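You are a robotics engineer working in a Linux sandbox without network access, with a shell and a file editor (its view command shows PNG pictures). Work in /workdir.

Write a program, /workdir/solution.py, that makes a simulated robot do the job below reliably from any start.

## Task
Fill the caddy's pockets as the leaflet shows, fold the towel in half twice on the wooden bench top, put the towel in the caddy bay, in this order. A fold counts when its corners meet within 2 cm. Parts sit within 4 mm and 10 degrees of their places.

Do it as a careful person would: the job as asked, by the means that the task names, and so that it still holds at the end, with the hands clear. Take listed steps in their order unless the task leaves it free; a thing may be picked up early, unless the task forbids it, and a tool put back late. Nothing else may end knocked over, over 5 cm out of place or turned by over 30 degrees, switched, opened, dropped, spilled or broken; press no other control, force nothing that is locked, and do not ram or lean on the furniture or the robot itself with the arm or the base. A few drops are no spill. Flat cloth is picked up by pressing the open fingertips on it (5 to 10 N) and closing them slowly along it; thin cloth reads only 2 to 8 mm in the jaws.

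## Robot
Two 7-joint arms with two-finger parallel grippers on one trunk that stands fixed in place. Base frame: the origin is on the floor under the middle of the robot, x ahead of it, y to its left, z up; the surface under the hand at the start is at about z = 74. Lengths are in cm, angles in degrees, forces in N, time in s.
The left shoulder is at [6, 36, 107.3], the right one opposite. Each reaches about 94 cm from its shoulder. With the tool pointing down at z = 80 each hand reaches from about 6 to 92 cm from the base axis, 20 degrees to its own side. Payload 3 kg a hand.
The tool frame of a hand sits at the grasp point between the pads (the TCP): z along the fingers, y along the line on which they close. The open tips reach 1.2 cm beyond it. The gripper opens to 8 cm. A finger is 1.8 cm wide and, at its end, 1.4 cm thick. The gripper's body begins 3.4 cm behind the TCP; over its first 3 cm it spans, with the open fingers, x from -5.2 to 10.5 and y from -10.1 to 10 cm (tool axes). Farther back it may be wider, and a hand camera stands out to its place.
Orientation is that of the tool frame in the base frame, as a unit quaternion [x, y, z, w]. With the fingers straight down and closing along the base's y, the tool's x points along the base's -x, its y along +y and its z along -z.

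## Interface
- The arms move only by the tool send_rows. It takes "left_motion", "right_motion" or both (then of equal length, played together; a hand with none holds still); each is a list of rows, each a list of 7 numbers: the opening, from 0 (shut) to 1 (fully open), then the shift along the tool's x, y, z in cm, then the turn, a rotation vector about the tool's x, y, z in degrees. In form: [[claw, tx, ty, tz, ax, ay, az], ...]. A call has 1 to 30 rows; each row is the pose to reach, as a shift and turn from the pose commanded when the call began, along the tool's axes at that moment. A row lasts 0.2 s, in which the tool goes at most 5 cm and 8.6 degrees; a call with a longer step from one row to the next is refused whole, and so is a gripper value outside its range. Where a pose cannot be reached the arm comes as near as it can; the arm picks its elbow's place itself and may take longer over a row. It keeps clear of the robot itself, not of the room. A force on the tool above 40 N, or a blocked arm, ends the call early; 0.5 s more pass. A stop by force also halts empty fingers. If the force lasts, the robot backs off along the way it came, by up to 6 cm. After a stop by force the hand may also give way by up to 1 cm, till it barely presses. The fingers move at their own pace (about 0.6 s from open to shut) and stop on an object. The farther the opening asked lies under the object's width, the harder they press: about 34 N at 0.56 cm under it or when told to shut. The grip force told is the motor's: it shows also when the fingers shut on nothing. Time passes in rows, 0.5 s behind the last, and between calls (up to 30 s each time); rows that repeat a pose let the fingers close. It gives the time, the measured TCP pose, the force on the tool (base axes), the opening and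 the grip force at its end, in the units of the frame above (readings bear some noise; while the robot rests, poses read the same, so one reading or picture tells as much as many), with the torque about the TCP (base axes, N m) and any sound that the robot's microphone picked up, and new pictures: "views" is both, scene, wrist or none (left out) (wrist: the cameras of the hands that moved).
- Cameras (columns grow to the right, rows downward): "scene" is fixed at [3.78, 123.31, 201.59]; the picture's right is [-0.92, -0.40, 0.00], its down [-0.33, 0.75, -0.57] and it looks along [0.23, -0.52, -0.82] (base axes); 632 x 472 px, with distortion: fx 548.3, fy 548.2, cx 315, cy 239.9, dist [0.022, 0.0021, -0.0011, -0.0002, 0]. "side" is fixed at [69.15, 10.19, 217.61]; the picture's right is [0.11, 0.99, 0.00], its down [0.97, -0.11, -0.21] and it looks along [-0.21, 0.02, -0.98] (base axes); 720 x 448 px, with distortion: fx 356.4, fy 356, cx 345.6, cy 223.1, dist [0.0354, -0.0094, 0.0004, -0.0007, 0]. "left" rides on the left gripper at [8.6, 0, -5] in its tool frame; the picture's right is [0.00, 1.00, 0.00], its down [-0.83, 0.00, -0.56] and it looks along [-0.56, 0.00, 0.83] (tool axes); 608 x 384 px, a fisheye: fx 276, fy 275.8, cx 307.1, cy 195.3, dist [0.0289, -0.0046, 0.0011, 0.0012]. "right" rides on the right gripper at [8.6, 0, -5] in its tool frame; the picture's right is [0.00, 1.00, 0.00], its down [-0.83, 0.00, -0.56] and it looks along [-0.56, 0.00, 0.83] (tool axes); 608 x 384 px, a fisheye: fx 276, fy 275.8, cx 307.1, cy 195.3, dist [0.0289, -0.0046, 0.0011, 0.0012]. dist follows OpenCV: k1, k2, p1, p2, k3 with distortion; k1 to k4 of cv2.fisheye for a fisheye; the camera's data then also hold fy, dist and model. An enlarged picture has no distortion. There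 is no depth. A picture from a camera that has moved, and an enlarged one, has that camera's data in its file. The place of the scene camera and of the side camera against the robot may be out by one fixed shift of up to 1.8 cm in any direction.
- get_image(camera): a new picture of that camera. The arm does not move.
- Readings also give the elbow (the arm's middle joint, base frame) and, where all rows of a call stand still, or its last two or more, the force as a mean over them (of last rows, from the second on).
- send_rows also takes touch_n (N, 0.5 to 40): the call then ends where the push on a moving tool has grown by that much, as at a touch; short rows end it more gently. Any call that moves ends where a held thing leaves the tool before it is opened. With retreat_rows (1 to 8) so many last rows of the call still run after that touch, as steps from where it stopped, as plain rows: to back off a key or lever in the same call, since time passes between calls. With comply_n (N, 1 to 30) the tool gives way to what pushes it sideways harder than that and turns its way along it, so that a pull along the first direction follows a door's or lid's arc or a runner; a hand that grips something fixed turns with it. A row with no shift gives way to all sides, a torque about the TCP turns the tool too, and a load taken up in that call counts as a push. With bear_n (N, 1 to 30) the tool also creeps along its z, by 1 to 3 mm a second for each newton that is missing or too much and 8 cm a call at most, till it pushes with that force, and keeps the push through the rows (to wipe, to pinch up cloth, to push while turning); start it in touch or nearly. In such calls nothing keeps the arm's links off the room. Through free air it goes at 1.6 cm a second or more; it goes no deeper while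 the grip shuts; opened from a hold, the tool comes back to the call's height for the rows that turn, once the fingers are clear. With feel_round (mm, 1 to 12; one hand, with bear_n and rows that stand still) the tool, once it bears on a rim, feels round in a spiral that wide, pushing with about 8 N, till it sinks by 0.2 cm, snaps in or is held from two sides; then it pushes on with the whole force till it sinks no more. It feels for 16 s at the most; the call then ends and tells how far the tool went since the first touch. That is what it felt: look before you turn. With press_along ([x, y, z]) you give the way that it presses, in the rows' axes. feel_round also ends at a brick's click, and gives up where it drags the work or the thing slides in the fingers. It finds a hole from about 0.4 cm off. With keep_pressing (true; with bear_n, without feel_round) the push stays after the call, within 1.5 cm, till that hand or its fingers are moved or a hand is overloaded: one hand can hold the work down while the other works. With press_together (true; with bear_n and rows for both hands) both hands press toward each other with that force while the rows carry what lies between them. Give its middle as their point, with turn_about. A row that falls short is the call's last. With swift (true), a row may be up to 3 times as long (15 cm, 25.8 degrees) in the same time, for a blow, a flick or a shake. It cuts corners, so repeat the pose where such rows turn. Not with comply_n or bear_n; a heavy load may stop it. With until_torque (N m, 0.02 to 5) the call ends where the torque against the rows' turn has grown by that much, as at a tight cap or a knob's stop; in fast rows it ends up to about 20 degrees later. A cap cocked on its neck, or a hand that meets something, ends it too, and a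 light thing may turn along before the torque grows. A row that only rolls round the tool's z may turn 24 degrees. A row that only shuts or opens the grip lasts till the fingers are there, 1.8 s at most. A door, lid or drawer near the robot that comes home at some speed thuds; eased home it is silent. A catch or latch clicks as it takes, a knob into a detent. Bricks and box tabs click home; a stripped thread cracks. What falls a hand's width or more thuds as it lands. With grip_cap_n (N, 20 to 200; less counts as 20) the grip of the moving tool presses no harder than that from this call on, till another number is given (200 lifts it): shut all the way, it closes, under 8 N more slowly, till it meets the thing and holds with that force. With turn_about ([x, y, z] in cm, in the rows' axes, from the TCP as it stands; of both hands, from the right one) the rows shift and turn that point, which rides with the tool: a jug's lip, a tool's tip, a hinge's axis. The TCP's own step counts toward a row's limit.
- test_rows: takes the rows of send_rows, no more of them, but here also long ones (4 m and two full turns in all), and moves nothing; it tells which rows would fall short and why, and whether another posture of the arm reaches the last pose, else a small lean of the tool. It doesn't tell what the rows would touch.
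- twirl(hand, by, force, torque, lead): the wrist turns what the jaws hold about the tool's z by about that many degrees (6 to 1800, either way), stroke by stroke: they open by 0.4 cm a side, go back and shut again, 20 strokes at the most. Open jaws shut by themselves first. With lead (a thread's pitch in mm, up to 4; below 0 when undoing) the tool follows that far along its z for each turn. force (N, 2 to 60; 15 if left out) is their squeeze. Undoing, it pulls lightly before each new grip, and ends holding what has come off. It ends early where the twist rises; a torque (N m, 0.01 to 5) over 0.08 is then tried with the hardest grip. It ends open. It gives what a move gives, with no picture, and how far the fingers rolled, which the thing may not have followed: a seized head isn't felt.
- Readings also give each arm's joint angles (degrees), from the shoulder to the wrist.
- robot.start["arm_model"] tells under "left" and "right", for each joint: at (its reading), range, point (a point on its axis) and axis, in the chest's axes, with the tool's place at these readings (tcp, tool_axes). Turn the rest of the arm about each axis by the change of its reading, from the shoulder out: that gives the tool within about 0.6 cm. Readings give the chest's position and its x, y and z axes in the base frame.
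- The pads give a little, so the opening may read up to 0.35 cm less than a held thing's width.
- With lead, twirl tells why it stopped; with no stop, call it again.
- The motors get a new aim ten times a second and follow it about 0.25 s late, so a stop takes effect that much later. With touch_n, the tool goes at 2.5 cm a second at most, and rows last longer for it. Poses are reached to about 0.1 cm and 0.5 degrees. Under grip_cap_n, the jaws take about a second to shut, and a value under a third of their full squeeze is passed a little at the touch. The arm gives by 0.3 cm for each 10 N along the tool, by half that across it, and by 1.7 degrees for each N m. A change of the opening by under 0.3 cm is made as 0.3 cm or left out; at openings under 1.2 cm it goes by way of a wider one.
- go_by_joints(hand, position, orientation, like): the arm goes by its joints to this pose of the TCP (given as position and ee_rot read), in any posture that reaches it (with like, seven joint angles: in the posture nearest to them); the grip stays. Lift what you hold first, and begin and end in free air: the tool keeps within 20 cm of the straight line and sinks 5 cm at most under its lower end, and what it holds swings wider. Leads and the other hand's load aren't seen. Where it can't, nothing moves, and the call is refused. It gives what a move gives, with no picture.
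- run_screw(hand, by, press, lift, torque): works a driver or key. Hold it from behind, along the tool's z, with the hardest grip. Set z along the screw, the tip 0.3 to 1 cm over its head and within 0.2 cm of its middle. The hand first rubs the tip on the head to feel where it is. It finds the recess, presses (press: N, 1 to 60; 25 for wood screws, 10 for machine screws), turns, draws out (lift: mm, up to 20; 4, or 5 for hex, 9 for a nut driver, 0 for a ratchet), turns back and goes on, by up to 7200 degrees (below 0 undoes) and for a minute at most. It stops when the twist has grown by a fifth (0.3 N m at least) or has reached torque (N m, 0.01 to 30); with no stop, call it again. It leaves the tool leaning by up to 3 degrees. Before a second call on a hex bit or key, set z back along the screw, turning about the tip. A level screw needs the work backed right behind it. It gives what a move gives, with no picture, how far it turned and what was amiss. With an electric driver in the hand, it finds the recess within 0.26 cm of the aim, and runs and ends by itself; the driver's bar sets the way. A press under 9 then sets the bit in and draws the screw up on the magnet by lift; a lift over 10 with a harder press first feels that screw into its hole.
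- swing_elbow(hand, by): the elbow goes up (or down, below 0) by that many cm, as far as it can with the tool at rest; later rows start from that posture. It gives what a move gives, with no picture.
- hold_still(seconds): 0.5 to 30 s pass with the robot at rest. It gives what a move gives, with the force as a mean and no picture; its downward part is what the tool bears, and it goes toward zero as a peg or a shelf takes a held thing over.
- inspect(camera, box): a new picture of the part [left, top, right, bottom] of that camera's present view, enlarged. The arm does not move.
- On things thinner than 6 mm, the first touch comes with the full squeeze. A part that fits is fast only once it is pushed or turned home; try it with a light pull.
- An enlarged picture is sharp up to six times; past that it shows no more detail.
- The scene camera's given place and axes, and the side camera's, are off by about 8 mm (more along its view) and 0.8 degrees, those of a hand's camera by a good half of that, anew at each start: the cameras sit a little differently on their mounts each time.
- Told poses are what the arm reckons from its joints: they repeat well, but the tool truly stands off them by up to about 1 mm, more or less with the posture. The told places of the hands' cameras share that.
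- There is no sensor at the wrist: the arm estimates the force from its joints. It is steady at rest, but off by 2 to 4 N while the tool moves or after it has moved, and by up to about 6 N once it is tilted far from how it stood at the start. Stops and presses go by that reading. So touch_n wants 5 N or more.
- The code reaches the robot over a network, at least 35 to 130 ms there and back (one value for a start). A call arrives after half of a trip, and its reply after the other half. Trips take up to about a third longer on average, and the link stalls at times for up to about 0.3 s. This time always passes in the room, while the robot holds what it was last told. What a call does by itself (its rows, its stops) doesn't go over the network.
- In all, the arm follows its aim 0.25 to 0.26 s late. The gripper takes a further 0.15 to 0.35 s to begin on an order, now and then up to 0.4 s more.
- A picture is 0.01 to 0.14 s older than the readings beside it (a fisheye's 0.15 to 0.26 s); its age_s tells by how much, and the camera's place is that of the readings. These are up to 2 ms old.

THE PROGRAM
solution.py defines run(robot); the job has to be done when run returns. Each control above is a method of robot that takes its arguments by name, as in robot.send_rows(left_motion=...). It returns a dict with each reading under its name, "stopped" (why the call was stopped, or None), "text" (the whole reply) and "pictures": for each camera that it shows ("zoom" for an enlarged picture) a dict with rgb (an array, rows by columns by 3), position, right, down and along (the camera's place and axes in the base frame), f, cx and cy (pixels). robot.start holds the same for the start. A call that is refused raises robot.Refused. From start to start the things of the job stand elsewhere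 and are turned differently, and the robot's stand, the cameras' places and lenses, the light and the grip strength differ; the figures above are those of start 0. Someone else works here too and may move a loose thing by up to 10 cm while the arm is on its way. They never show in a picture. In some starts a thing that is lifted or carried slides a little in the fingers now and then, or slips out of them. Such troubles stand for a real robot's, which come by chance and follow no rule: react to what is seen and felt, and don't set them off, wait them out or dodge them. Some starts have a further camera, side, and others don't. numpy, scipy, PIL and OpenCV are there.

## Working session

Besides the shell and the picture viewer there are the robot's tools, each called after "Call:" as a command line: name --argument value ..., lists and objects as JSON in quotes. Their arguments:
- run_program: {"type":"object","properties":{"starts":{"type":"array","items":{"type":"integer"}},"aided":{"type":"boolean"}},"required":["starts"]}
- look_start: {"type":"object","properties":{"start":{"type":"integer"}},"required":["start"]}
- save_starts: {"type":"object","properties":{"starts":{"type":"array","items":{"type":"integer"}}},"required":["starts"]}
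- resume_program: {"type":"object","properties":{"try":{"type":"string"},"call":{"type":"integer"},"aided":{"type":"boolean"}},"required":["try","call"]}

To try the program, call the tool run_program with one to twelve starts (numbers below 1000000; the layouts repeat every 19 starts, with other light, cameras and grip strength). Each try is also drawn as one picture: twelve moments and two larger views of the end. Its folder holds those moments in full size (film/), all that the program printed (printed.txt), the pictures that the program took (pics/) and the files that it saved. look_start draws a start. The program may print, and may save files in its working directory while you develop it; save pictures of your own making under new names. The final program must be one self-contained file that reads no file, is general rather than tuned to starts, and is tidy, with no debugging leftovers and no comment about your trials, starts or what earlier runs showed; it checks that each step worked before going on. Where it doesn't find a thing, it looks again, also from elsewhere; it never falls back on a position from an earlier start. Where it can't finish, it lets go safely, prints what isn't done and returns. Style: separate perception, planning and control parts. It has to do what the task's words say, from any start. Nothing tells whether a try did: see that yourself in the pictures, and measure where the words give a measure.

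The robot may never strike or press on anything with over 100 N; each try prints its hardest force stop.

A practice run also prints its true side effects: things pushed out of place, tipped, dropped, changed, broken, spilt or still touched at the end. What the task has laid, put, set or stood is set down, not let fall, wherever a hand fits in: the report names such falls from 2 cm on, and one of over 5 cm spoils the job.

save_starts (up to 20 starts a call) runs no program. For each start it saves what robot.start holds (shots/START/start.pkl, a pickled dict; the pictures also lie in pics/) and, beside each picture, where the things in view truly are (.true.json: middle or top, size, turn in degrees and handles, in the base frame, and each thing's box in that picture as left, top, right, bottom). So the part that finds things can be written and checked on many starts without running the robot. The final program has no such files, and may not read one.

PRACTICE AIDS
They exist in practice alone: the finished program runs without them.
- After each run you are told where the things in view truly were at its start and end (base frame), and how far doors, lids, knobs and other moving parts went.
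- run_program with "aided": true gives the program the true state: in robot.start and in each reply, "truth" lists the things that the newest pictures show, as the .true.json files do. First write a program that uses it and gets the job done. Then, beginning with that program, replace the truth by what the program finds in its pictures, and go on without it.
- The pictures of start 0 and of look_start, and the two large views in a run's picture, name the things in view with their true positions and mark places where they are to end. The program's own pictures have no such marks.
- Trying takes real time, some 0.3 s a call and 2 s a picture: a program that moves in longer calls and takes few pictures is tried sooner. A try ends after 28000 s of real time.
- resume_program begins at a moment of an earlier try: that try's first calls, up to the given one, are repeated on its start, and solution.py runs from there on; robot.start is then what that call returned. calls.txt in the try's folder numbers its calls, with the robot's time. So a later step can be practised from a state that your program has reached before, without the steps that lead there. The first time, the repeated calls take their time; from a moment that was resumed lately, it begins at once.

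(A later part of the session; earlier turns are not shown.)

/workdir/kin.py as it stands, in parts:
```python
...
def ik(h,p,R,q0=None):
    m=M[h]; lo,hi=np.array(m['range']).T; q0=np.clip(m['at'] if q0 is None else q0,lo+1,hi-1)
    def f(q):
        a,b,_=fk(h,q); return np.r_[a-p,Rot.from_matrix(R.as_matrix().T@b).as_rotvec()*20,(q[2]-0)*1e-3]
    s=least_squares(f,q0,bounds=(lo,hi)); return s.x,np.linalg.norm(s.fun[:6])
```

```bash
cd /workdir; cat src/e_plan.py
```

```text
# ======================================================================================
# Planning: free space, grips and moves for the parts
# ======================================================================================

DOWN = turn(Y, 180)
SHOULDERS = {'left': vec(6, 36, 107.3), 'right': vec(6, -36, 107.3)}
WRIST_MIDDLE = {'left': -45.0, 'right': 45.0}      # the yaw, from the arm's own heading, at mid travel
WRIST_TRAVEL = 152.0                               # how far the yaw may go to either side of that


def tool_turn(yaw=0.0, pitch=0.0):
    """A downward tool. At yaw 0 its camera is on the -x side; a positive pitch raises the camera."""
    return turn(Z, yaw) @ turn(Y, pitch) @ DOWN


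def middle_yaw(hand, point):
    return heading(point - SHOULDERS[hand]) + WRIST_MIDDLE[hand]


def yaw_and_lean(hand, pose):
    """A tool's yaw, unwound to lie within the wrist's travel, and its lean as a rotation vector."""
    along = pose.R[:, 2]
    upright = turn(np.cross(along, -Z) + 1e-9, angle_between(along, -Z)) @ pose.R
    middle = middle_yaw(hand, pose.p)
    yaw = middle + wrap(heading(-upright[:, 0]) - middle)
    return yaw, rotvec(tool_turn(yaw).T @ pose.R)


def wrist_strain(hand, pose):
    """0 in the middle of the wrist's travel and 1 at its ends."""
    return abs(yaw_and_lean(hand, pose)[0] - middle_yaw(hand, pose.p)) / WRIST_TRAVEL


def steps_between(hand, start, end, count):
    """Tool poses evenly spaced from one pose (left out) to another, turning the way that the wrist can."""
    (yaw0, lean0), (yaw1, lean1) = yaw_and_lean(hand, start), yaw_and_lean(hand, end)
    return [Pose(start.p + t * (end.p - start.p), tool_turn(yaw0 + t * (yaw1 - yaw0))
                 @ Rotation.from_rotvec(lean0 + t * (lean1 - lean0), degrees=True).as_matrix())
            for t in np.arange(1, count + 1) / count]


def turn_between(hand, start, end):
    (yaw0, lean0), (yaw1, lean1) = yaw_and_lean(hand, start), yaw_and_lean(hand, end)
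    return abs(yaw1 - yaw0) + np.linalg.norm(lean1 - lean0)


def viewpoint(hand, target, yaw, slant, distance):
    """The tool pose whose camera looks at a point along a heading, slanted so far from the vertical."""
    middle = middle_yaw(hand, target)
    R = tool_turn(middle + np.clip(wrap(yaw - middle), -140, 140), 34 - slant)
    return Pose(target - R @ (distance * vec(-0.559, 0, 0.829) + vec(8.6, 0, -5)), R)


def box_surface(low, high, spacing):
    axes = [np.linspace(a, b, int(np.ceil((b - a) / spacing)) + 1) for a, b in zip(low, high)]
    points = np.stack(np.meshgrid(*axes), -1).reshape(-1, 3)
    return points[(np.isclose(points, low) | np.isclose(points, high)).any(1)]


@functools.lru_cache(maxsize=64)
def hand_points(opening):
    """Points on the gripper's surface, closest together at the finger tips."""
    return np.vstack([box_surface(low, high, 0.45 + 0.12 * abs(high[2] - TIP)) for low, high in hand_boxes(opening)])


@functools.lru_cache(maxsize=None)
def part_points(kind):
    return np.vstack([box_surface(s.corners.min(0), s.corners.max(0), 0.6) for s in kind.solids if s.facing is None])


class Relief:
    """The heights of all that stands on the benches, on a fine level grid."""
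    STEP = 0.125
    MARGINS = (0.12, 0.25, 0.45, 0.8, 1.3)

    def __init__(self, scene, without=()):
        self.origin = GROUND[0, 0, :2]
        fine = int(0.5 / self.STEP)
        self.heights = np.float32(TABLE + 7.0 * scene.clutter).repeat(fine, 0).repeat(fine, 1)
        solids = scene.fixtures() + [(s, scene.leaflet) for s in LEAFLET if scene.leaflet]
        solids += [(s, p.pose) for p in scene.parts if p not in without for s in p.kind.solids if s.facing is None]
        for solid, pose in solids:
            self._add(pose(solid.corners))
        self.swollen = []
        for margin in self.MARGINS:
            size = 2 * int(round(margin / self.STEP)) + 1
            self.swollen.append(cv2.dilate(self.heights, cv2.getStructuringElement(cv2.MORPH_ELLIPSE, (size, size))))

    def _cells(self, points):
        cells = ((points[..., :2] - self.origin) / self.STEP).round().astype(int)
        return np.clip(cells, 0, np.array(self.heights.shape) - 1)

    def _add(self, corners):
        (i0, j0), (i1, j1) = self._cells(corners.min(0)), self._cells(corners.max(0)) + 1
        xy = np.stack(np.mgrid[i0:i1, j0:j1], -1) * self.STEP + self.origin
        sides, faces = ConvexHull(corners[:, :2]).equations, ConvexHull(corners).equations
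        faces = np.unique(faces[faces[:, 2] > 0.05].round(4), axis=0)
        top = (-(xy @ faces[:, :2].T + faces[:, 3]) / faces[:, 2]).min(-1)
        inside = (xy @ sides[:, :2].T + sides[:, 2] < 0.02).all(-1)
        self.heights[i0:i1, j0:j1] = np.maximum(self.heights[i0:i1, j0:j1], top * inside)

    def clearance(self, points):
        """How far some points keep clear as they come down from above; room below counts double."""
        i, j = self._cells(points).T
        best = 0.0
        for margin, heights in zip(self.MARGINS, self.swollen):
            room = 2.0 * (points[:, 2] - heights[i, j]).min()
            best = max(best, min(room, margin))
            if room < margin:
                break
        return best

    def lift_needed(self, points):
        """How far some points must rise to pass over everything with the widest margin."""
        i, j = self._cells(points).T
        return (self.swollen[-1][i, j] - points[:, 2]).max() + 1.0


def flight(hand, start, end, relief, points):
    """The corners of a path that goes straight up, across just high enough, and straight down."""
    count = 2 + int(np.linalg.norm(end.p - start.p) / 1.5 + turn_between(hand, start, end) / 8)
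    level = max(pose.p[2] + relief.lift_needed(pose(points)) for pose in [start] + steps_between(hand, start, end, count))
    return [pose.shifted(Z * max(level - pose.p[2], 0)) for pose in (start, end)] + [end]


@dataclass(eq=False)
class Grip:
    """A way of holding a part: the tool's pose in the part's frame."""
    frame: Pose
    width: float
    cost: float


def pad_contact(kind, frame):
    """How long the patch is in which a pad touches a part, on the worse side."""
    lengths = []
    for side in (-1, 1):
        reach = side * frame.inv()(kind.corners)[:, 1]
        face = kind.corners[reach > reach.max() - 0.1]
        x, _, z = frame.inv()(box_surface(face.min(0), face.max(0), 0.15)).T
        on_pad = (abs(x) < 0.8) & (abs(z - 0.1) < 1.0)
        lengths.append(np.hypot(np.ptp(x[on_pad]), np.ptp(z[on_pad])) if on_pad.any() else 0.0)
    return min(lengths)


def grip_frames(kind):
    """Tool poses in a part's frame that may do for gripping it, each with a cost."""
    top, backs = kind.size[2], (0.0, 0.35, 0.65)
    for spin in [0] if kind.round else [0, 90, 180, 270]:
        sides = (0.0,) if kind.round or spin % 180 else (0.0, -1.2, 1.2)
        for pitch in (-90, -30, -20, -10, 0, 10, 20, 30, 50, 58, 66, 74, 90):
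            R, steep = tool_turn(spin, pitch), abs(pitch) > 40
            heights = np.arange(top - 0.2, top / 2 - 0.3, -0.35) if steep else top - vec(0.1, 0.4, 0.7, 1.1, 1.6)
            for height, back, side in itertools.product(heights, backs if steep else [0], sides if pitch == 0 else [0]):
                cost = 0.8 * max(0.8 - (top - height), 0) + 0.8 * back + abs(side) + 0.05 * (height - top / 2)
                yield Pose(height * Z + R @ (side, 0, -back), R), cost + 0.3 * (spin % 180 > 0)
        for roll, back, side in itertools.product((-90, 90), backs, sides):     # by its top and its foot
            R = turn(Z, spin) @ turn(X, roll)
            yield Pose(kind.corners[:, 2].max() / 2 * Z + R @ (side, 0, -back), R), 2.0 + 0.8 * back + abs(side)


@functools.lru_cache(maxsize=None)
def grips(kind):
    """The grips of a kind of part that give the pads a hold and keep the gripper's body clear of it."""
    found = []
    for frame, cost in grip_frames(kind):
        local, contact = frame.inv()(part_points(kind)), pad_contact(kind, frame)
        if contact > 0.9 and not any(((local > low - 0.3) & (local < high + 0.3)).all(1).any()
                                     for low, high in hand_boxes(OPEN)[6:]):
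            found.append(Grip(frame, round(np.ptp(local[:, 1]), 2), cost + 2.0 * max(1.7 - contact, 0)))
    return found


@dataclass(eq=False)
class Stop:
    """A place where the hand takes or leaves a part."""
    tool: Pose
    part: Pose
    opening: float
    cost: float


@dataclass(eq=False)
class Move:
    part: Part
    grip: Grip
    take: Stop
    leave: Stop
    pocket: tuple = None    # None: the part is only set aside


def way_in(tool):
    """The direction from which open jaws come in: from above, square to the line on which they close."""
    return unit(Z - tool.R[:, 1] * tool.R[2, 1])


class MovePlanner:
    """Chooses how to take a part and where to leave it. reachable(pose) tells whether the arm gets there."""

    def __init__(self, hand, scene, reachable):
        self.hand, self.scene, self.reachable = hand, scene, reachable

    def _posture_cost(self, tool, most_lean):
        lean = angle_between(tool.R[:, 2], -Z)
        if lean > most_lean or abs(tool.R[2, 1]) > 0.35:
            return np.inf
        strain = wrist_strain(self.hand, tool)
        cramped = max(tool.R[:, 2] @ unit((tool.p - SHOULDERS[self.hand]) * (1, 1, 0)) - 0.35, 0)
        return np.inf if strain > 1 else 0.6 * strain ** 4 + min(lean, 30) / 25 + max(lean - 58, 0) / 20 + 5 * cramped

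    def _room(self, tool, opening, relief):
        backs = (0, 2, 4) if abs(tool.R[2, 1]) > 0.04 else (0,)
        return min(relief.clearance(tool(hand_points(opening)) + back * way_in(tool)) for back in backs)

    @staticmethod
    def _spun(kind, pose):
        """The poses that look the same as a given one."""
        if not kind.round:
            return [pose]
        up = pose.R.T @ Z
        first = heading(up) if np.hypot(*up[:2]) > 0.05 else -heading(pose.R[:, 0])
        return [pose @ Pose(R=turn(Z, first + spin)) for spin in range(0, 360, 15)]

    def takes(self, part, grip, relief):
        stops = []
        for pose in self._spun(part.kind, part.pose):
            tool = pose @ grip.frame
            cost = self._posture_cost(tool, 42)
            if cost < np.inf:
                room, opening = max((min(self._room(tool, grip.width + 2 * gap, relief), gap), grip.width + 2 * gap)
                                    for gap in np.minimum((0.3, 0.5, 0.9), (OPEN - grip.width) / 2))
                if room > 0.11:
                    stops.append(Stop(tool, pose, opening, cost + 0.35 / room))
        return sorted(stops, key=lambda stop: stop.cost)

    def leaves(self, grip, targets, relief, most_lean):
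        stops, opening = [], grip.width + 0.7
        for pose, extra in targets:
            tool = pose @ grip.frame
            cost = self._posture_cost(tool, most_lean) + extra
            if cost < np.inf:
                rooms = [(self._room(tool.shifted(drop * Z), opening, relief), drop) for drop in (0, 0.2, 0.4, 0.7)]
                rooms = [(0.3 / room + 2.5 * drop, drop) for room, drop in rooms if room > 0.11]
                if rooms:
                    stops.append(Stop(tool.shifted(min(rooms)[1] * Z), pose, opening, cost + min(rooms)[0]))
        return sorted(stops, key=lambda stop: stop.cost)

    def free_spots(self, near, relief):
        """A few bare places on the benches with room around them, not far from a point, with their costs."""
        fine = int(0.5 / relief.STEP)
        room = ndimage.distance_transform_edt(relief.heights[::fine, ::fine] < TABLE + 0.3) / 2
        firm = ndimage.distance_transform_edt(self.scene.bare & (GROUND[..., 0] > BENCH_EDGE)) / 2
        cost = np.linalg.norm(GROUND - near, axis=-1) / 25 + np.maximum(12 - room, 0) / 3
        cost[(room < 5) | (firm < 4.5) | (abs(GROUND[..., 0] - 50) > 12)] = np.inf
        cost[GROUND[..., 1] > self.scene.caddy.p[1]] = np.inf
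        spots = []
        while len(spots) < 2 and cost.min() < np.inf:
            spots.append((GROUND.reshape(-1, 3)[cost.argmin()], cost.min()))
            cost[np.linalg.norm(GROUND - spots[-1][0], axis=-1) < 7] = np.inf
        return spots

    def resting_places(self, part, attitudes, relief):
        """Poses on free spots, with their costs, in some attitudes turned about the vertical."""
        kind, targets = part.kind, []
        for (spot, cost), attitude, yaw in itertools.product(self.free_spots(part.centre, relief), attitudes,
                                                             range(0, 360, 20)):
            R = turn(Z, yaw) @ attitude
            pose = Pose(spot - R @ kind.middle * (1, 1, 0) - Z * (kind.corners @ R[2]).min(), R)
            # The next grip is easiest with the top, or else the long side, pointing away from the caddy.
            pointer = R[:, 2] if abs(R[2, 2]) < 0.5 else None if kind.round else R[:, 0]
            targets.append((pose, cost + (0 if pointer is None else (wrap(heading(pointer) + 90) / 110) ** 4)))
        return targets

    def destinations(self, part, pocket, relief):
        """Where a part may go, best first: home, or on a free spot upright, lying, or tilted as it is."""
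        if pocket and part.tilt < 25:
            yield pocket, [(pose, 0.0) for pose in self._spun(part.kind, self.scene.goal(pocket))], 22
        yield None, self.resting_places(part, [np.eye(3)], relief), 78
        lying = [turn(Y, 90), turn(Y, -90)] + [turn(X, 90), turn(X, -90)] * (not part.kind.round)
        yield None, self.resting_places(part, lying, relief), 78
        yield None, self.resting_places(part, [part.pose.R], relief), 78

    def move_part(self, part, pocket):
        """The cheapest move of a part to its pocket or, failing that, to a free spot; or None."""
        relief = Relief(self.scene, without=[part])
        takes = [(grip, self.takes(part, grip, relief)) for grip in grips(part.kind)]
        for home, targets, most_lean in self.destinations(part, pocket, relief):
            moves = [Move(part, grip, take, leave, home) for grip, stops in takes if stops
                     for leave in self.leaves(grip, targets, relief, most_lean)[:12] for take in stops[:8]]
            for move in sorted(moves, key=lambda move: move.grip.cost + move.take.cost + move.leave.cost):
                if self.reachable(move.take.tool) and self.reachable(move.leave.tool):
                    LOG('plan', part.kind.name, 'HOME' if home else 'ASIDE', f'grip {move.grip.cost:.2f} take {move.take.cost:.2f} leave {move.leave.cost:.2f}', move.grip.frame, 'w', move.grip.width, 'open', round(move.take.opening, 2), '\n    take', move.take.tool, 'leave', move.leave.tool, 'drop', round((move.leave.tool.p - move.leave.part(move.grip.frame.p))[2], 2))  # DEV
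                    return move
        return None

    def next_move(self, part, pocket):
        """A move of a part toward its pocket, or of a neighbour that stands in the way; or None."""
        move = self.move_part(part, pocket)
        for other in sorted(self.scene.parts, key=lambda other: np.linalg.norm(other.centre - part.centre))[1:]:
            if not move and not self.scene.is_home(other) and np.linalg.norm(other.centre - part.centre) < 14:
                move = self.move_part(other, None)
        return move

    def revised(self, move, grip, tool):
        """A move that is under way, planned anew for the grip as it has turned out; or None."""
        relief = Relief(self.scene, without=[move.part])
        for home, targets, most_lean in self.destinations(move.part, move.pocket, relief):
            stops = self.leaves(grip, targets, relief, most_lean + 5)
            for stop in sorted(stops, key=lambda stop: stop.cost + turn_between(self.hand, tool, stop.tool) / 30
                               + np.linalg.norm(tool.p - stop.tool.p) / 5):
                if self.reachable(stop.tool):
                    return replace(move, grip=grip, leave=stop, pocket=home)
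        return None
```

```bash
cd /workdir; grep "out of reach" runs/033_start6/log.txt | sed -n '1p;13p' | cut -c1-600; ls runs/033_start6; sed -n '95,112p' runs/033_start6/calls.txt | cut -c1-400; cat kin.py | head -70
```

```text
[244]    out of reach <[ 69.89 -22.47  75.79] yaw -45.4 z [-0.29  0.29 -0.91]> from <[ 65.49 -17.12  87.38] yaw 131.7 z [ 0.13 -0.14 -0.98]> 7 right hand would fall short: row 6, 7 (row 6: joint 2, 7 at its end (1 is at the shoulder); short by 0.3 cm and 85.0 degrees; another posture of the arm reaches the last pose)
[269]    out of reach <[ 68.91 -21.47  75.79] yaw -45.4 z [-0.  0. -1.]> from <[ 65.49 -17.12  87.38] yaw 131.7 z [ 0.13 -0.14 -0.98]> 7 right hand would fall short: row 6, 7 (row 6: joint 2, 7 at its end (1 is at the shoulder); short by 0.2 cm and 83.0 degrees; another posture of the arm reaches the last pose)
calls.txt
film
film.png
log.txt
pics
printed.txt
solution.py
95 133.2 s get_image
96 133.3 s inspect
97 134.3 s send_rows
98 136.0 s send_rows
99 137.4 s send_rows
100 138.6 s send_rows
101 140.0 s send_rows
102 140.0 s get_image
103 144.0 s send_rows
104 144.1 s get_image
105 148.1 s send_rows
106 148.1 s get_image
107 151.7 s test_rows
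108 151.7 s test_rows
109 151.8 s test_rows
110 153.5 s send_rows
111 153.5 s get_image
112 159.2 s send_rows
import numpy as np, pickle
from scipy.spatial.transform import Rotation as Rot
from scipy.optimize import least_squares
d=pickle.load(open('/workdir/shots/0/start.pkl','rb')); M=d['arm_model']; C=np.array(d['chest position'])
def fk(h,q):
    m=M[h]; R=np.eye(3); t=np.zeros(3); pts=[]
    for a,p,ax,qq in zip(m['at'],m['point'],m['axis'],q):
        p=np.array(p); pts.append(R@p+t+C); r=Rot.from_rotvec(np.radians(qq-a)*np.array(ax)/np.linalg.norm(ax)).as_matrix()
        t=R@(p-r@p)+t; R=R@r
    return R@m['tcp']+t+C, R@np.array(m['tool_axes']).T, np.array(pts)
def ik(h,p,R,q0=None):
    m=M[h]; lo,hi=np.array(m['range']).T; q0=np.clip(m['at'] if q0 is None else q0,lo+1,hi-1)
    def f(q):
        a,b,_=fk(h,q); return np.r_[a-p,Rot.from_matrix(R.as_matrix().T@b).as_rotvec()*20,(q[2]-0)*1e-3]
    s=least_squares(f,q0,bounds=(lo,hi)); return s.x,np.linalg.norm(s.fun[:6])
```

```bash
cd /workdir; sed -n '/^\[256\]/,/^\[810\]/p' runs/033_start12/log.txt | cut -c1-250 | grep -v "fits" | head -90
```

```text
[256]    125.8 stopped in row 3 (right hand): it sank and bears again, or i r [52.75 -0.88 78.71] F[-3.2  -1.62  2.37] w3.57 [[1.91, 0.57]]
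[256] FEEL motor off [0.2  0.23 0.  ] depth 1.97 went [-0.17 -0.07 -1.9 ] ['stopped in row 3 (right hand): it sank and bears again, or is held from two sides; the commanded pose is now the measured one']
[256] seat short 0.07 [0.01 0.1  0.07] [-3.2  -1.62  2.37]
[262] placed motor [0.   0.05 0.  ] q0.53 | err [-0.11 -0.09 -0.  ] T0.0/0 y82.1
[265] plan fuse case HOME grip 0.71 take 0.39 leave 0.46 <[0. 0. 4.] yaw 90.0 z [-0. -0. -1.]> w 4.46 open 6.26 
    take <[ 35.7 -16.3  79.1] yaw -120.4 z [-0.  0. -1.]> leave <[47.39 -0.92 78.6 ] yaw -0.2 z [-0.  0. -1.]> drop 0.0
[268] hover [-0.03  0.09  0.  ] turn 0.3 q0.90 | err [-0.12 -0.01  0.  ] T0.0/0 y0.9
[273] gripped 4.44 of 4.46 off [-0.03 -0.01  0.06] [-0.36 -0.41  1.43]
[281] held [0.03 0.1  0.05] pitch 0.0 q0.47 w4.44 | err [ 0.04 -0.18  0.13] T0.2/0 y-0.3
[281] caddy [ 0.24 -0.08  0.  ] -0.19 q0.90
[285] held [0.   0.04 0.01] pitch -0.0 q0.43 w4.44 | err [ 0.04 -0.22  0.12] T0.1/0 y0.1
[285] caddy [-1.23  0.1   0.  ] 0.49 q0.57
[288]    145.9 stopped in row 3 (right hand): the force on the tool changed r [46.36 -1.01 80.76] F[ 0.3  0.4 -0.4] w4.44 [[2.1, 0.18]]
[324] FEEL fuse case off [-0.24 -0.18  0.  ] depth 2.1 went [-0.01  0.18 -0.04] []
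[324] seat short 2.06 [-0.15 -0.04  2.06] [-0.96 -0.13  7.81]
[329] held [ 0.01 -0.04  0.02] pitch -0.0 q0.39 w4.44 | err [ 0.03 -0.17  0.06] T0.1/1 y0.2
[329] caddy [-0.03  0.04  0.  ] 0.32 q0.43
[332]    166.6 stopped in row 3 (right hand): the force on the tool changed r [46.71 -0.76 80.73] F[-0.6  2.   1.1] w4.44 [[2.05, 0.31]]
[363] FEEL fuse case off [ 0.3  -0.01  0.  ] depth 2.05 went [ 0.15 -0.04 -0.01] []
[363] seat short 2.04 [ 0.43 -0.01  2.04] [-1.31 -0.57  7.75]
[369] held [ 0.    0.02 -0.  ] pitch -0.0 q0.42 w4.44 | err [ 0.11 -0.14  0.06] T0.4/1 y0.1
[369] caddy [-0.11  0.07  0.  ] -1.57 q0.44
[373]    187.2 stopped in row 3 (right hand): the force on the tool changed r [46.12 -0.88 80.76] F[-0.3  0.8  0.7] w4.44 [[2.08, 0.32]]
[405] FEEL fuse case off [ 0.13 -0.27  0.  ] depth 2.08 went [ 0.11  0.04 -0.02] []
[405] seat short 2.06 [ 0.23 -0.23  2.06] [-0.92  0.84  7.4 ]
[414] held [-0.07  0.07  0.02] pitch -0.0 q0.99 w4.44 | err [-0.03 -0.24  0.07] T0.3/1 y0.0
[420]    211.1 stopped in row 4 (right hand): the force on the tool changed r [ 45.05 -29.36  78.16] F[-1.8 -0.1  0.8] w4.44 [[0.12, 0.19]]
[442] examined fuse case [ 45.   -29.29  76.2 ] T0 q0.94 <[ 45.   -29.29  74.  ] yaw -100.5 z [ 0. -0.  1.]> moved [0.21 0.51] | err [0.   0.01 0.  ] T0.0/0 y-0.5
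[444] plan fuse case HOME grip 0.71 take 0.41 leave 0.44 <[0. 0. 4.] yaw -90.0 z [ 0.  0. -1.]> w 4.46 open 6.26 
    take <[ 45.   -29.29  78.  ] yaw 169.5 z [-0.  0. -1.]> leave <[46.03 -0.72 78.6 ] yaw 178.4 z [ 0. -0. -1.]> drop 0.0
[447] hover [0.1  0.06 0.  ] turn 0.8 q0.99 | err [0.1  0.07 0.  ] T0.0/0 y0.3
[452] gripped 4.44 of 4.46 off [-0.05  0.01 -0.03] [-1.22 -0.08  0.12]
[458] held [-0.05  0.14 -0.13] pitch -0.0 q0.94 w4.44 | err [0.04 0.18 0.15] T0.1/0 y0.5
[459] caddy [1.26 0.18 0.  ] -0.44 q0.88
[463] held [-0.01  0.02 -0.04] pitch 0.0 q0.92 w4.44 | err [0.06 0.12 0.23] T0.0/0 y0.5
[464] caddy [0.01 0.03 0.  ] -0.33 q0.81
[468] held [ 0.   -0.04 -0.02] pitch 0.0 q0.94 w4.44 | err [0.12 0.11 0.19] T0.0/0 y0.5
[468] caddy [ 0.03 -0.05  0.  ] -0.35 q0.78
[471]    242.0 stopped in row 2 (right hand): the force on the tool changed r [47.32 -0.47 80.62] F[-1.3 -0.3  1. ] w4.44 [[2.21, 0.37]]
[482]    246.9 stopped in row 3 (right hand): it sank and bears again, or i r [47.52 -0.55 78.64] F[-0.95 -0.83  4.87] w4.44 [[1.99, 1.13]]
[482] FEEL fuse case off [-0.19  0.23  0.  ] depth 2.21 went [ 0.2  -0.08 -1.98] ['stopped in row 3 (right hand): it sank and bears again, or is held from two sides; the commanded pose is now the measured one']
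[482] seat short 0.23 [0.05 0.2  0.23] [-0.95 -0.83  4.87]
[488] placed fuse case [0.04 0.09 0.  ] q0.93 | err [0.02 0.1  0.  ] T0.0/0 y-0.1
[492] plan grease pot HOME grip 0.17 take 0.39 leave 0.24 <[0.  0.  4.3] yaw 180.0 z [ 0.  0. -1.]> w 3.34 open 5.14 
    take <[ 53.1  -13.18  79.4 ] yaw -105.0 z [-0.  0. -1.]> leave <[42.48 -0.55 78.9 ] yaw -150.0 z [ 0.  0. -1.]> drop 0.0
[499] hover [0. 0. 0.] turn 0.0 q0.00 | err [ 9.7   0.72 -0.02] T0.0/0 y-88.1
[499] FAILED grease pot
[528] survey <[50.19  9.49 74.  ] yaw -0.1 z [0. 0. 1.]> mount [ 0.26 -0.13 -0.36  0.    0.   -0.01] 
    battery pack [62.64 -0.42 77.9 ] T0 y-91 q0.64 home 
    cell [57.84  1.55 78.05] T0 y-98 q0.53 home 
    cell [57.84 -2.42 78.05] T0 y-53 q0.62 home 
    motor [52.79 -0.46 77.2 ] T0 y-81 q0.48 home 
    fuse case [47.44 -0.42 76.8 ] T0 y-90 q0.70 home 
    servo [39.68 -6.73 76.06] T39 y179 q0.61  
    grease pot [ 43.44 -13.94  77.6 ] T0 y158 q0.59 
[529] plan grease pot HOME grip 0.17 take 0.39 leave 0.24 <[0.  0.  4.3] yaw 180.0 z [ 0.  0. -1.]> w 3.34 open 5.14 
    take <[ 43.44 -13.94  79.4 ] yaw -105.0 z [-0. -0. -1.]> leave <[42.47 -0.5  78.9 ] yaw -150.0 z [ 0.  0. -1.]> drop 0.0
[536] hover [-0.11 -0.07  0.  ] turn 3.7 q0.47 | err [-0.07 -0.11 -0.02] T0.0/0 y-113.6
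[543] gripped 3.15 of 3.34 off [0.07 0.06 0.04] [-1.22  0.55 -0.64]
[552] held [-0.02  0.17  0.04] pitch 0.0 q0.47 w3.11 | err [-0.08  0.1   0.01] T0.3/1 y166.0
[552] caddy [-0.04 -0.12  0.  ] -0.28 q0.88
[559] held [0.01 0.   0.05] pitch 0.0 q0.47 w3.11 | err [-0.06  0.09  0.01] T0.2/0 y166.2
[559] caddy [0.04 0.01 0.  ] -0.35 q0.89
[564]    293.8 stopped in row 4 (right hand): the force on the tool changed r [42.32 -0.58 80.7 ] F[-0.3  0.   0.2] w3.11 [[1.71, 0.41]]
[607] FEEL grease pot off [-0.24  0.17  0.  ] depth 1.71 went [-0.02  0.17 -1.75] []
[607] seat short -0.04 [-0.21  0.31 -0.04] [-0.86  0.46  7.49]
[613] placed grease pot [ 0.05 -0.04  0.  ] q0.59 | err [-0.13  0.   -0.03] T0.0/0 y52.6
[635] examined servo [39.74 -7.35 75.  ] T90 q0.57 <[39.78 -9.2  75.  ] yaw -178.9 z [-0.02  1.    0.  ]> moved [ 1.36 50.87] | err [-0.06 -0.04  0.  ] T90.0/90 y0.1
[636] NO MOVE servo
[666] survey <[49.97  9.39 74.  ] yaw -1.0 z [0. 0. 1.]> mount [ 0.26 -0.13 -0.36  0.    0.   -0.01] 
    battery pack [62.35 -0.72 77.9 ] T0 y-92 q0.58 home 
    cell [57.59  1.31 78.05] T0 y-114 q0.52 home 
    cell [57.43 -2.64 78.05] T0 y-61 q0.57 home 
    motor [52.36 -0.62 77.2 ] T0 y-83 q0.50 home 
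    fuse case [47.04 -0.46 76.8 ] T0 y-91 q0.71 home 
    servo [39.61 -7.43 75.  ] T90 y-179 q0.57  
    grease pot [42.15 -0.55 77.1 ] T0 y-92 q0.49 home
[690] examined servo [39.7  -7.35 75.  ] T90 q0.55 <[39.75 -9.2  75.  ] yaw -178.5 z [-0.03  1.    0.  ]> moved [0.13 0.33] | err [-0.11 -0.04  0.  ] T90.0/90 y0.5
[691] NO MOVE servo
[727] survey <[50.05  9.35 74.  ] yaw -1.1 z [0. 0. 1.]> mount [ 0.26 -0.13 -0.36  0.    0.   -0.01] 
    battery pack [62.34 -0.79 77.9 ] T0 y-92 q0.65 home 
    cell [57.63  1.26 78.05] T0 y-78 q0.55 home 
    cell [57.53 -2.67 78.05] T0 y-60 q0.62 home 
    motor [52.4  -0.62 77.2 ] T0 y-78 q0.50 home 
    fuse case [47.13 -0.5  76.8 ] T0 y-91 q0.69 home 
    servo [39.7  -7.45 75.  ] T90 y-179 q0.57  
    grease pot [42.23 -0.58 77.1 ] T0 y-93 q0.49 home
[750] examined servo [39.74 -7.34 75.  ] T90 q0.54 <[39.8  -9.19 75.  ] yaw -178.0 z [-0.03  1.    0.  ]> moved [0.13 0.83] | err [-0.07 -0.03  0.  ] T90.0/90 y1.0
[750] NO MOVE servo
[783] survey <[50.1   9.36 74.  ] yaw -1.2 z [0. 0. 1.]> mount [ 0.26 -0.13 -0.36  0.    0.   -0.01] 
```

```bash
cd /workdir; python - <<'E'
from kin import *
np.set_printoptions(precision=1,suppress=True)
print(M['right']['range'], M['right']['at']); print(M['left']['range'])
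def R_(yaw,pitch): return Rot.from_euler('z',yaw,degrees=True)*Rot.from_euler('y',pitch+180,degrees=True)
for p,yaw,pitch in [((65.5,-17,87.4),-48,-11),((69.9,-22.5,88),0,0),((69.9,-22.5,88),60,0),((69.9,-22.5,88),134,0),((69.9,-22.5,75.8),134,0),((36.55,-2.95,86.6),-55,-11),((36.55,-2.95,86.6),-55,0)]:
    print(p,yaw,*ik('right',np.array(p),R_(yaw,pitch)))
E
ls runs/033_start12/pics | sed -n '1,3p'; grep -n "145.9\|14[0-5]\.[0-9] s" runs/033_start12/calls.txt; ls runs/033_start12/pics | tr '\n' ' ' | cut -c1-1500
```

```text
[[-164.0, 164.0], [-99.0, 99.0], [-164.0, 164.0], [6.0, 174.0], [-164.0, 164.0], [-33.0, 179.0], [-209.0, 119.0]] [-29.94, -14.5, -2.71, 149.17, -0.95, 45.33, -31.91]
[[-164.0, 164.0], [-99.0, 99.0], [-164.0, 164.0], [6.0, 174.0], [-164.0, 164.0], [-33.0, 179.0], [-209.0, 119.0]]
(65.5, -17, 87.4) -48 [ 19.1  26.7   0.  113.8 -17.2  36.4  80.7] 1.2152767572843877e-12
(69.9, -22.5, 88) 0 [ 11.9  31.4   0.  103.5  -0.   45.1  11.9] 3.2723729803275717e-12
(69.9, -22.5, 88) 60 [ 11.9  31.4   0.  103.5  -0.   45.1 -48.1] 4.972746400570387e-12
(69.9, -22.5, 88) 134 [  11.9   31.4    0.   103.5   -0.    45.1 -122.1] 2.1884909871757087e-12
(69.9, -22.5, 75.8) 134 [  11.9   45.1    0.   100.9   -0.    34.  -122.1] 4.939951234634404e-12
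(36.55, -2.95, 86.6) -55 [ 63.3   7.2 -14.1 144.8 -17.   32.1 119. ] 0.0004938450035896966
(36.55, -2.95, 86.6) -55 [ 47.2   6.    0.  147.2  -0.   26.8 102.2] 7.061661088909778e-13
000_left.json
000_left.png
000_right.json
95:95 142.2 s send_rows
96:96 142.3 s get_image
97:97 142.4 s inspect
98:98 143.6 s send_rows
99:99 143.7 s get_image
100:100 143.8 s inspect
101:101 144.8 s send_rows
102:102 145.9 s send_rows
000_left.json 000_left.png 000_right.json 000_right.png 000_scene.json 000_scene.png 000_side.json 000_side.png 004_right.json 004_right.png 006_right.json 006_right.png 009_right.json 009_right.png 011_right.json 011_right.png 014_right.json 014_right.png 020_right.json 020_right.png 026_right.json 026_right.png 027_zoom.json 027_zoom.png 030_right.json 030_right.png 031_zoom.json 031_zoom.png 039_right.json 039_right.png 044_right.json 044_right.png 050_right.json 050_right.png 051_zoom.json 051_zoom.png 053_right.json 053_right.png 054_zoom.json 054_zoom.png 062_right.json 062_right.png 067_right.json 067_right.png 073_right.json 073_right.png 074_zoom.json 074_zoom.png 076_right.json 076_right.png 077_zoom.json 077_zoom.png 083_right.json 083_right.png 088_right.json 088_right.png 094_right.json 094_right.png 095_zoom.json 095_zoom.png 097_right.json 097_right.png 098_zoom.json 098_zoom.png 105_right.json 105_right.png 110_right.json 110_right.png 116_right.json 116_right.png 117_zoom.json 117_zoom.png 119_right.json 119_right.png 120_zoom.json 120_zoom.png 127_right.json 127_right.png 128_zoom.json 128_zoom.png 134_right.json 134_right.png 135_zoom.json 135_zoom.png 143_right.json 143_right.png 144_zoom.json 144_zoom.png 151_right.json 151_right.png 153_right.json 153_right.png 155_right.json 155_right.png 160_right.json 160_right.png 165_right.json 165_right.png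 166_zoom.json 166_zoom.png 169_right.json 169_right.png 170_zoom.json 170_zoom.png 173_right.json 173_right.p
```

```bash
cd /workdir; cat src/c_view.py | sed -n '60,285p'
```

```text
@dataclass
class Mount:
    """What has been learnt about a hand camera: its true seat and its colour balance."""
    error: np.ndarray = field(default_factory=lambda: np.zeros(6))
    gain: np.ndarray = field(default_factory=lambda: np.ones(3))


class View:
    """A hand camera's picture, with the geometry that ties it to the base frame."""

    def __init__(self, picture, mount, tool, opening):
        self.raw, self.mount, self.tool, self.opening = picture['rgb'], mount, tool, opening
        u, _, vt = np.linalg.svd(np.array([picture['right'], picture['down'], picture['along']]).T)
        self.told = Pose(picture['position'], u @ vt)
        self.centre = vec(picture['cx'], picture['cy'])
        self.focal = vec(picture['f'], picture.get('fy', picture['f']))
        self.fisheye = picture['dist'] if picture.get('model') == 'fisheye' else None
        self.refresh()

    def refresh(self):
        """Take over the mount's present calibration."""
        self.pose = self.told.nudged(self.mount.error)
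        self.rgb = cv2.GaussianBlur((self.raw * self.mount.gain).astype(np.float32), (0, 0), 0.6)
        self.maps = {}

    def _bend(self, angle):
        return angle * np.polyval([*self.fisheye[::-1], 1], angle * angle)

    def project(self, points, pose=None):
        pose = pose or self.pose
        local = (np.asarray(points, float) - pose.p) @ pose.R
        xy, z = local[..., :2], local[..., 2:]
        if self.fisheye is None:
            return self.centre + self.focal * xy / np.maximum(z, 1e-3)
        radius = np.sqrt((xy * xy).sum(-1, keepdims=True)) + 1e-9
        return self.centre + self.focal * xy / radius * self._bend(np.minimum(np.arctan2(radius, z), 1.5))

    def rays(self, uv):
        xy = (np.asarray(uv, float) - self.centre) / self.focal
        if self.fisheye is None:
            return unit(np.concatenate([xy, np.ones_like(xy[..., :1])], -1)) @ self.pose.R.T
        radius = np.linalg.norm(xy, axis=-1, keepdims=True) + 1e-9
        angles = np.linspace(0, 1.5, 300)
        angle = np.interp(radius, self._bend(angles), angles)
        return np.concatenate([xy / radius * np.sin(angle), np.cos(angle)], -1) @ self.pose.R.T

    def on_plane(self, uv, z):
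        rays = self.rays(uv)
        return self.pose.p + rays * (z - self.pose.p[2]) / np.minimum(rays[..., 2:], -1e-3)

    def pixels_per_cm(self, point):
        return self.focal[0] / np.linalg.norm(point - self.pose.p)

    def region(self, points):
        """A mask of the pixels within the convex outline of some points."""
        mask = np.zeros(self.raw.shape[:2], np.float32)
        return cv2.fillConvexPoly(mask, cv2.convexHull(self.project(points).round().astype(np.int32)), 1.0)

    def without(self, things):
        """The same view with some things, each given by its corners, blanked out."""
        hidden = np.max([1 - self.clear] + [self.region(corners) for corners in things], axis=0)
        view = copy.copy(self)
        view.maps = {'clear': 1 - cv2.dilate(hidden, np.ones((5, 5)))}
        return view

    def colour(self, name):
        if name not in self.maps:
            self.maps[name] = colour_map(self.rgb, name).astype(np.float32) * self.clear
        return self.maps[name]

    @property
    def clear(self):
        """1 where the picture shows the room, 0 where it shows the hand or lies outside the lens."""
        if 'clear' not in self.maps:
            rows, cols = self.raw.shape[:2]
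            uv = np.stack(np.meshgrid(np.arange(1.5, cols, 4), np.arange(1.5, rows, 4)), -1)
            rays = self.rays(uv) @ self.tool.R
            eye = self.tool.inv()(self.pose.p)
            hidden = np.zeros(uv.shape[:2], bool)
            for low, high in hand_boxes(self.opening)[:7]:
                near, far = (low - 0.15 - eye) / rays, (high + 0.15 - eye) / rays
                enter, leave = np.minimum(near, far).max(-1), np.maximum(near, far).min(-1)
                hidden |= (enter < leave) & (leave > 0)
            if self.fisheye is not None:
                hidden |= np.linalg.norm(uv - self.centre, axis=-1) > 0.485 * cols
            self.maps['clear'] = 1 - cv2.resize(hidden.astype(np.float32), (cols, rows))
        return self.maps['clear']


def balance_colours(view):
    """Set the camera's gains from the wooden bench, which fills much of the view."""
    r, g, b = np.moveaxis(view.raw.astype(float) + 1, -1, 0)
    wood = (r > 120) & (abs(g / r - 0.9) < 0.08) & (abs(b / g - 0.76) < 0.12) & (view.clear > 0.5)
    if wood.sum() > 2000:
        view.mount.gain = WOOD_RGB / np.median(view.raw[wood], axis=0)
        view.refresh()


def outline(solid, pose, view, spacing):
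    """Points along a solid's outline (model frame), their pixels and the outward normals there."""
    corners = pose(solid.corners)
    sight = unit(corners.mean(0) - view.pose.p)
    if solid.facing is not None and pose.R @ solid.facing @ sight > -0.15:
        return None
    across = unit(np.cross(sight, view.pose.R[:, 1]))
    local = (corners - view.pose.p) @ np.array([across, np.cross(across, sight), sight]).T
    if local[:, 2].min() < 1:
        return None
    ring = solid.corners[cv2.convexHull((local[:, :2] / local[:, 2:]).astype(np.float32), returnPoints=False)[:, 0]]
    edges = np.roll(ring, -1, 0) - ring
    lengths = np.linalg.norm(np.cross(edges @ pose.R.T, sight), axis=1) + 1e-9
    ends = np.cumsum(lengths)
    along = np.arange(spacing / 2, ends[-1], spacing)
    index = np.searchsorted(ends, along)
    points = ring[index] + edges[index] * (1 - (ends[index] - along) / lengths[index])[:, None]
    eye, directions = pose.inv()(view.pose.p), edges[index]
    for end in solid.covered:
        # A band shows the near half of its rim at the end that faces the camera.
        level, near = end * (end * ring[:, 2]).max(), unit(eye * (1, 1, 0))
        rim = (abs(points[:, 2] - level) < 1e-6) & (end * (eye[2] - level) > 0) & (points @ near < 0)
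        points[rim] -= 2 * np.outer(points[rim] @ near, near)
        directions[rim] -= 2 * np.outer(directions[rim] @ near, near)
    if solid.depth:
        # A recess shows the far edges of its floor, cut off by the near edges of its rim.
        outward = np.cross(edges, Z)
        outward *= np.sign((outward * (ring - ring.mean(0))).sum(1, keepdims=True))
        far = (outward[index] * (points - eye)).sum(1) > 0
        points[far, 2] -= solid.depth
        other_end = points + (eye - points) * (np.where(far, 1, -1) * solid.depth / (eye[2] - points[:, 2]))[:, None]
        seen = (other_end @ outward.T < (ring * outward).sum(1)).all(1)
        points, directions = points[seen], directions[seen]
    uv = view.project(pose(points))
    tangent = unit(view.project(pose(points + 0.01 * directions)) - uv)
    normal = tangent[:, ::-1] * (1, -1)
    return points, uv, normal * np.sign(cv2.contourArea(view.project(pose(ring)).astype(np.float32), True))


def find_edges(view, colour, uv, normal, reach):
    """Along each normal, the offset (pixels) at which the colour class ends, and how clearly it does."""
    step = max(reach / 12, 0.5)
    width = max(int(2.0 / step), 2)
    count = int(reach / step) + 1
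    offsets = np.arange(-count - width, count + width + 1) * step
    line = uv[:, None] + normal[:, None] * offsets[:, None]
    kernel = np.r_[np.ones(width), 0, -np.ones(width)] / width
    response = ndimage.correlate1d(sample(view.colour(colour), line), kernel)[:, width:-width]
    response *= ndimage.minimum_filter1d(sample(view.clear, line), 2 * width + 1)[:, width:-width] > 0.9
    offsets = offsets[width:-width]
    best = np.argmax(response * (1 - 0.4 * (offsets / offsets[-1]) ** 2), axis=1)
    contrast = response[np.arange(len(uv)), best] * (best > 0) * (best < len(offsets) - 1)
    # The class boundary is only near the true edge: settle on the steepest change of colour.
    fine = np.arange(-2.5, 2.6, 0.5) * max(step, 1.0)
    colours = sample(view.rgb, uv[:, None] + normal[:, None] * (offsets[best, None] + fine)[..., None])
    change = unit(colours[:, -1] - colours[:, 0])
    slope = np.maximum(np.einsum('ijk,ik->ij', np.diff(colours, axis=1), change), 0) ** 2 + 1e-9
    return offsets[best] + slope @ (fine[1:] + fine[:-1]) / 2 / slope.sum(1), contrast


def match_outlines(solids, pose, view, reach, spacing):
    """Pair a model's outlines with colour edges: (model points, normals, edge pixels, contrasts)."""
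    found = []
    pixels = max(reach * view.pixels_per_cm(pose.p), 2.5)
    for solid in solids:
        drawn = outline(solid, pose, view, spacing) if solid.colour else None
        if drawn is not None and len(drawn[0]):
            points, uv, normal = drawn
            offset, contrast = find_edges(view, solid.colour, uv, normal, pixels)
            keep = contrast > 0.3
            found.append((points[keep], normal[keep], (uv + normal * offset[:, None])[keep], contrast[keep]))
    empty = (np.zeros((0, 3)), np.zeros((0, 2)), np.zeros((0, 2)), np.zeros(0))
    return [np.concatenate(column) for column in zip(empty, *found)]


def fit_outlines(solids, state, unknowns, views, reaches, spacing, prior):
    """Move a model till its outlines lie on the pictures' colour edges.

    state(x) gives the model's pose and the cameras' poses for a parameter vector x; prior(x) gives
    further residuals, in pixels. The search for edges narrows through the given reaches (cm).
    """
    x = np.zeros(unknowns)
    for reach in reaches:
        pose, cameras = state(x)
        for view, camera in zip(views, cameras):
            view.pose = camera
        matches = [match_outlines(solids, pose, view, reach, spacing) for view in views]
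        contrast = np.concatenate([m[3] for m in matches])
        scale = np.concatenate([np.full(len(m[0]), max(0.3 * reach * v.pixels_per_cm(pose.p), 0.6))
                                for m, v in zip(matches, views)])

        def misfit(x):
            pose, cameras = state(x)
            return np.concatenate([((v.project(pose(m[0]), c) - m[2]) * m[1]).sum(1)
                                   for m, v, c in zip(matches, views, cameras)] + [prior(x)])

        error = misfit(x)
        slope = np.array([(misfit(x + 1e-4 * e) - error) / 1e-4 for e in np.eye(len(x))]).T
        step, weight = np.zeros(len(x)), np.ones(len(error))
        for _ in range(4):
            left = (error + slope @ step)[:len(scale)]
            weight[:len(scale)] = contrast / (1 + (left / scale) ** 2) * np.minimum(1, 1.5 / scale) ** 2
            step = -np.linalg.solve(slope.T * weight @ slope + 1e-6 * np.eye(len(x)), slope.T * weight @ error)
        x = x + step
    return x


def outline_score(solids, pose, views, reach=0.2, spacing=0.3):
    """How much of a model's outline (cm, summed over the views) lies on edges, and how much is in view."""
    matched = shown = 0.0
    for view in views:
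        pixels = max(reach * view.pixels_per_cm(pose.p), 1.5)
        for solid in solids:
            drawn = outline(solid, pose, view, spacing)
            if drawn is None or not len(drawn[0]):
                continue
            _, uv, normal = drawn
            clear = sample(view.clear, uv)
            if solid.colour:
                offset, contrast = find_edges(view, solid.colour, uv, normal, 2 * pixels)
                fit = ramp(contrast, 0.15, 0.5) * np.exp(-0.5 * (offset / pixels) ** 2)
            else:
                line = uv[:, None] + normal[:, None] * np.arange(-2.0, 3.0)[:, None] * min(pixels / 2, 1.5)
                colours = sample(view.rgb, line)
                fit = ramp(np.linalg.norm(colours[:, 2:] - colours[:, :-2], axis=2).max(1), 15, 45)
            matched += spacing * fit @ clear
            shown += spacing * clear.sum()
    return matched, shown
```

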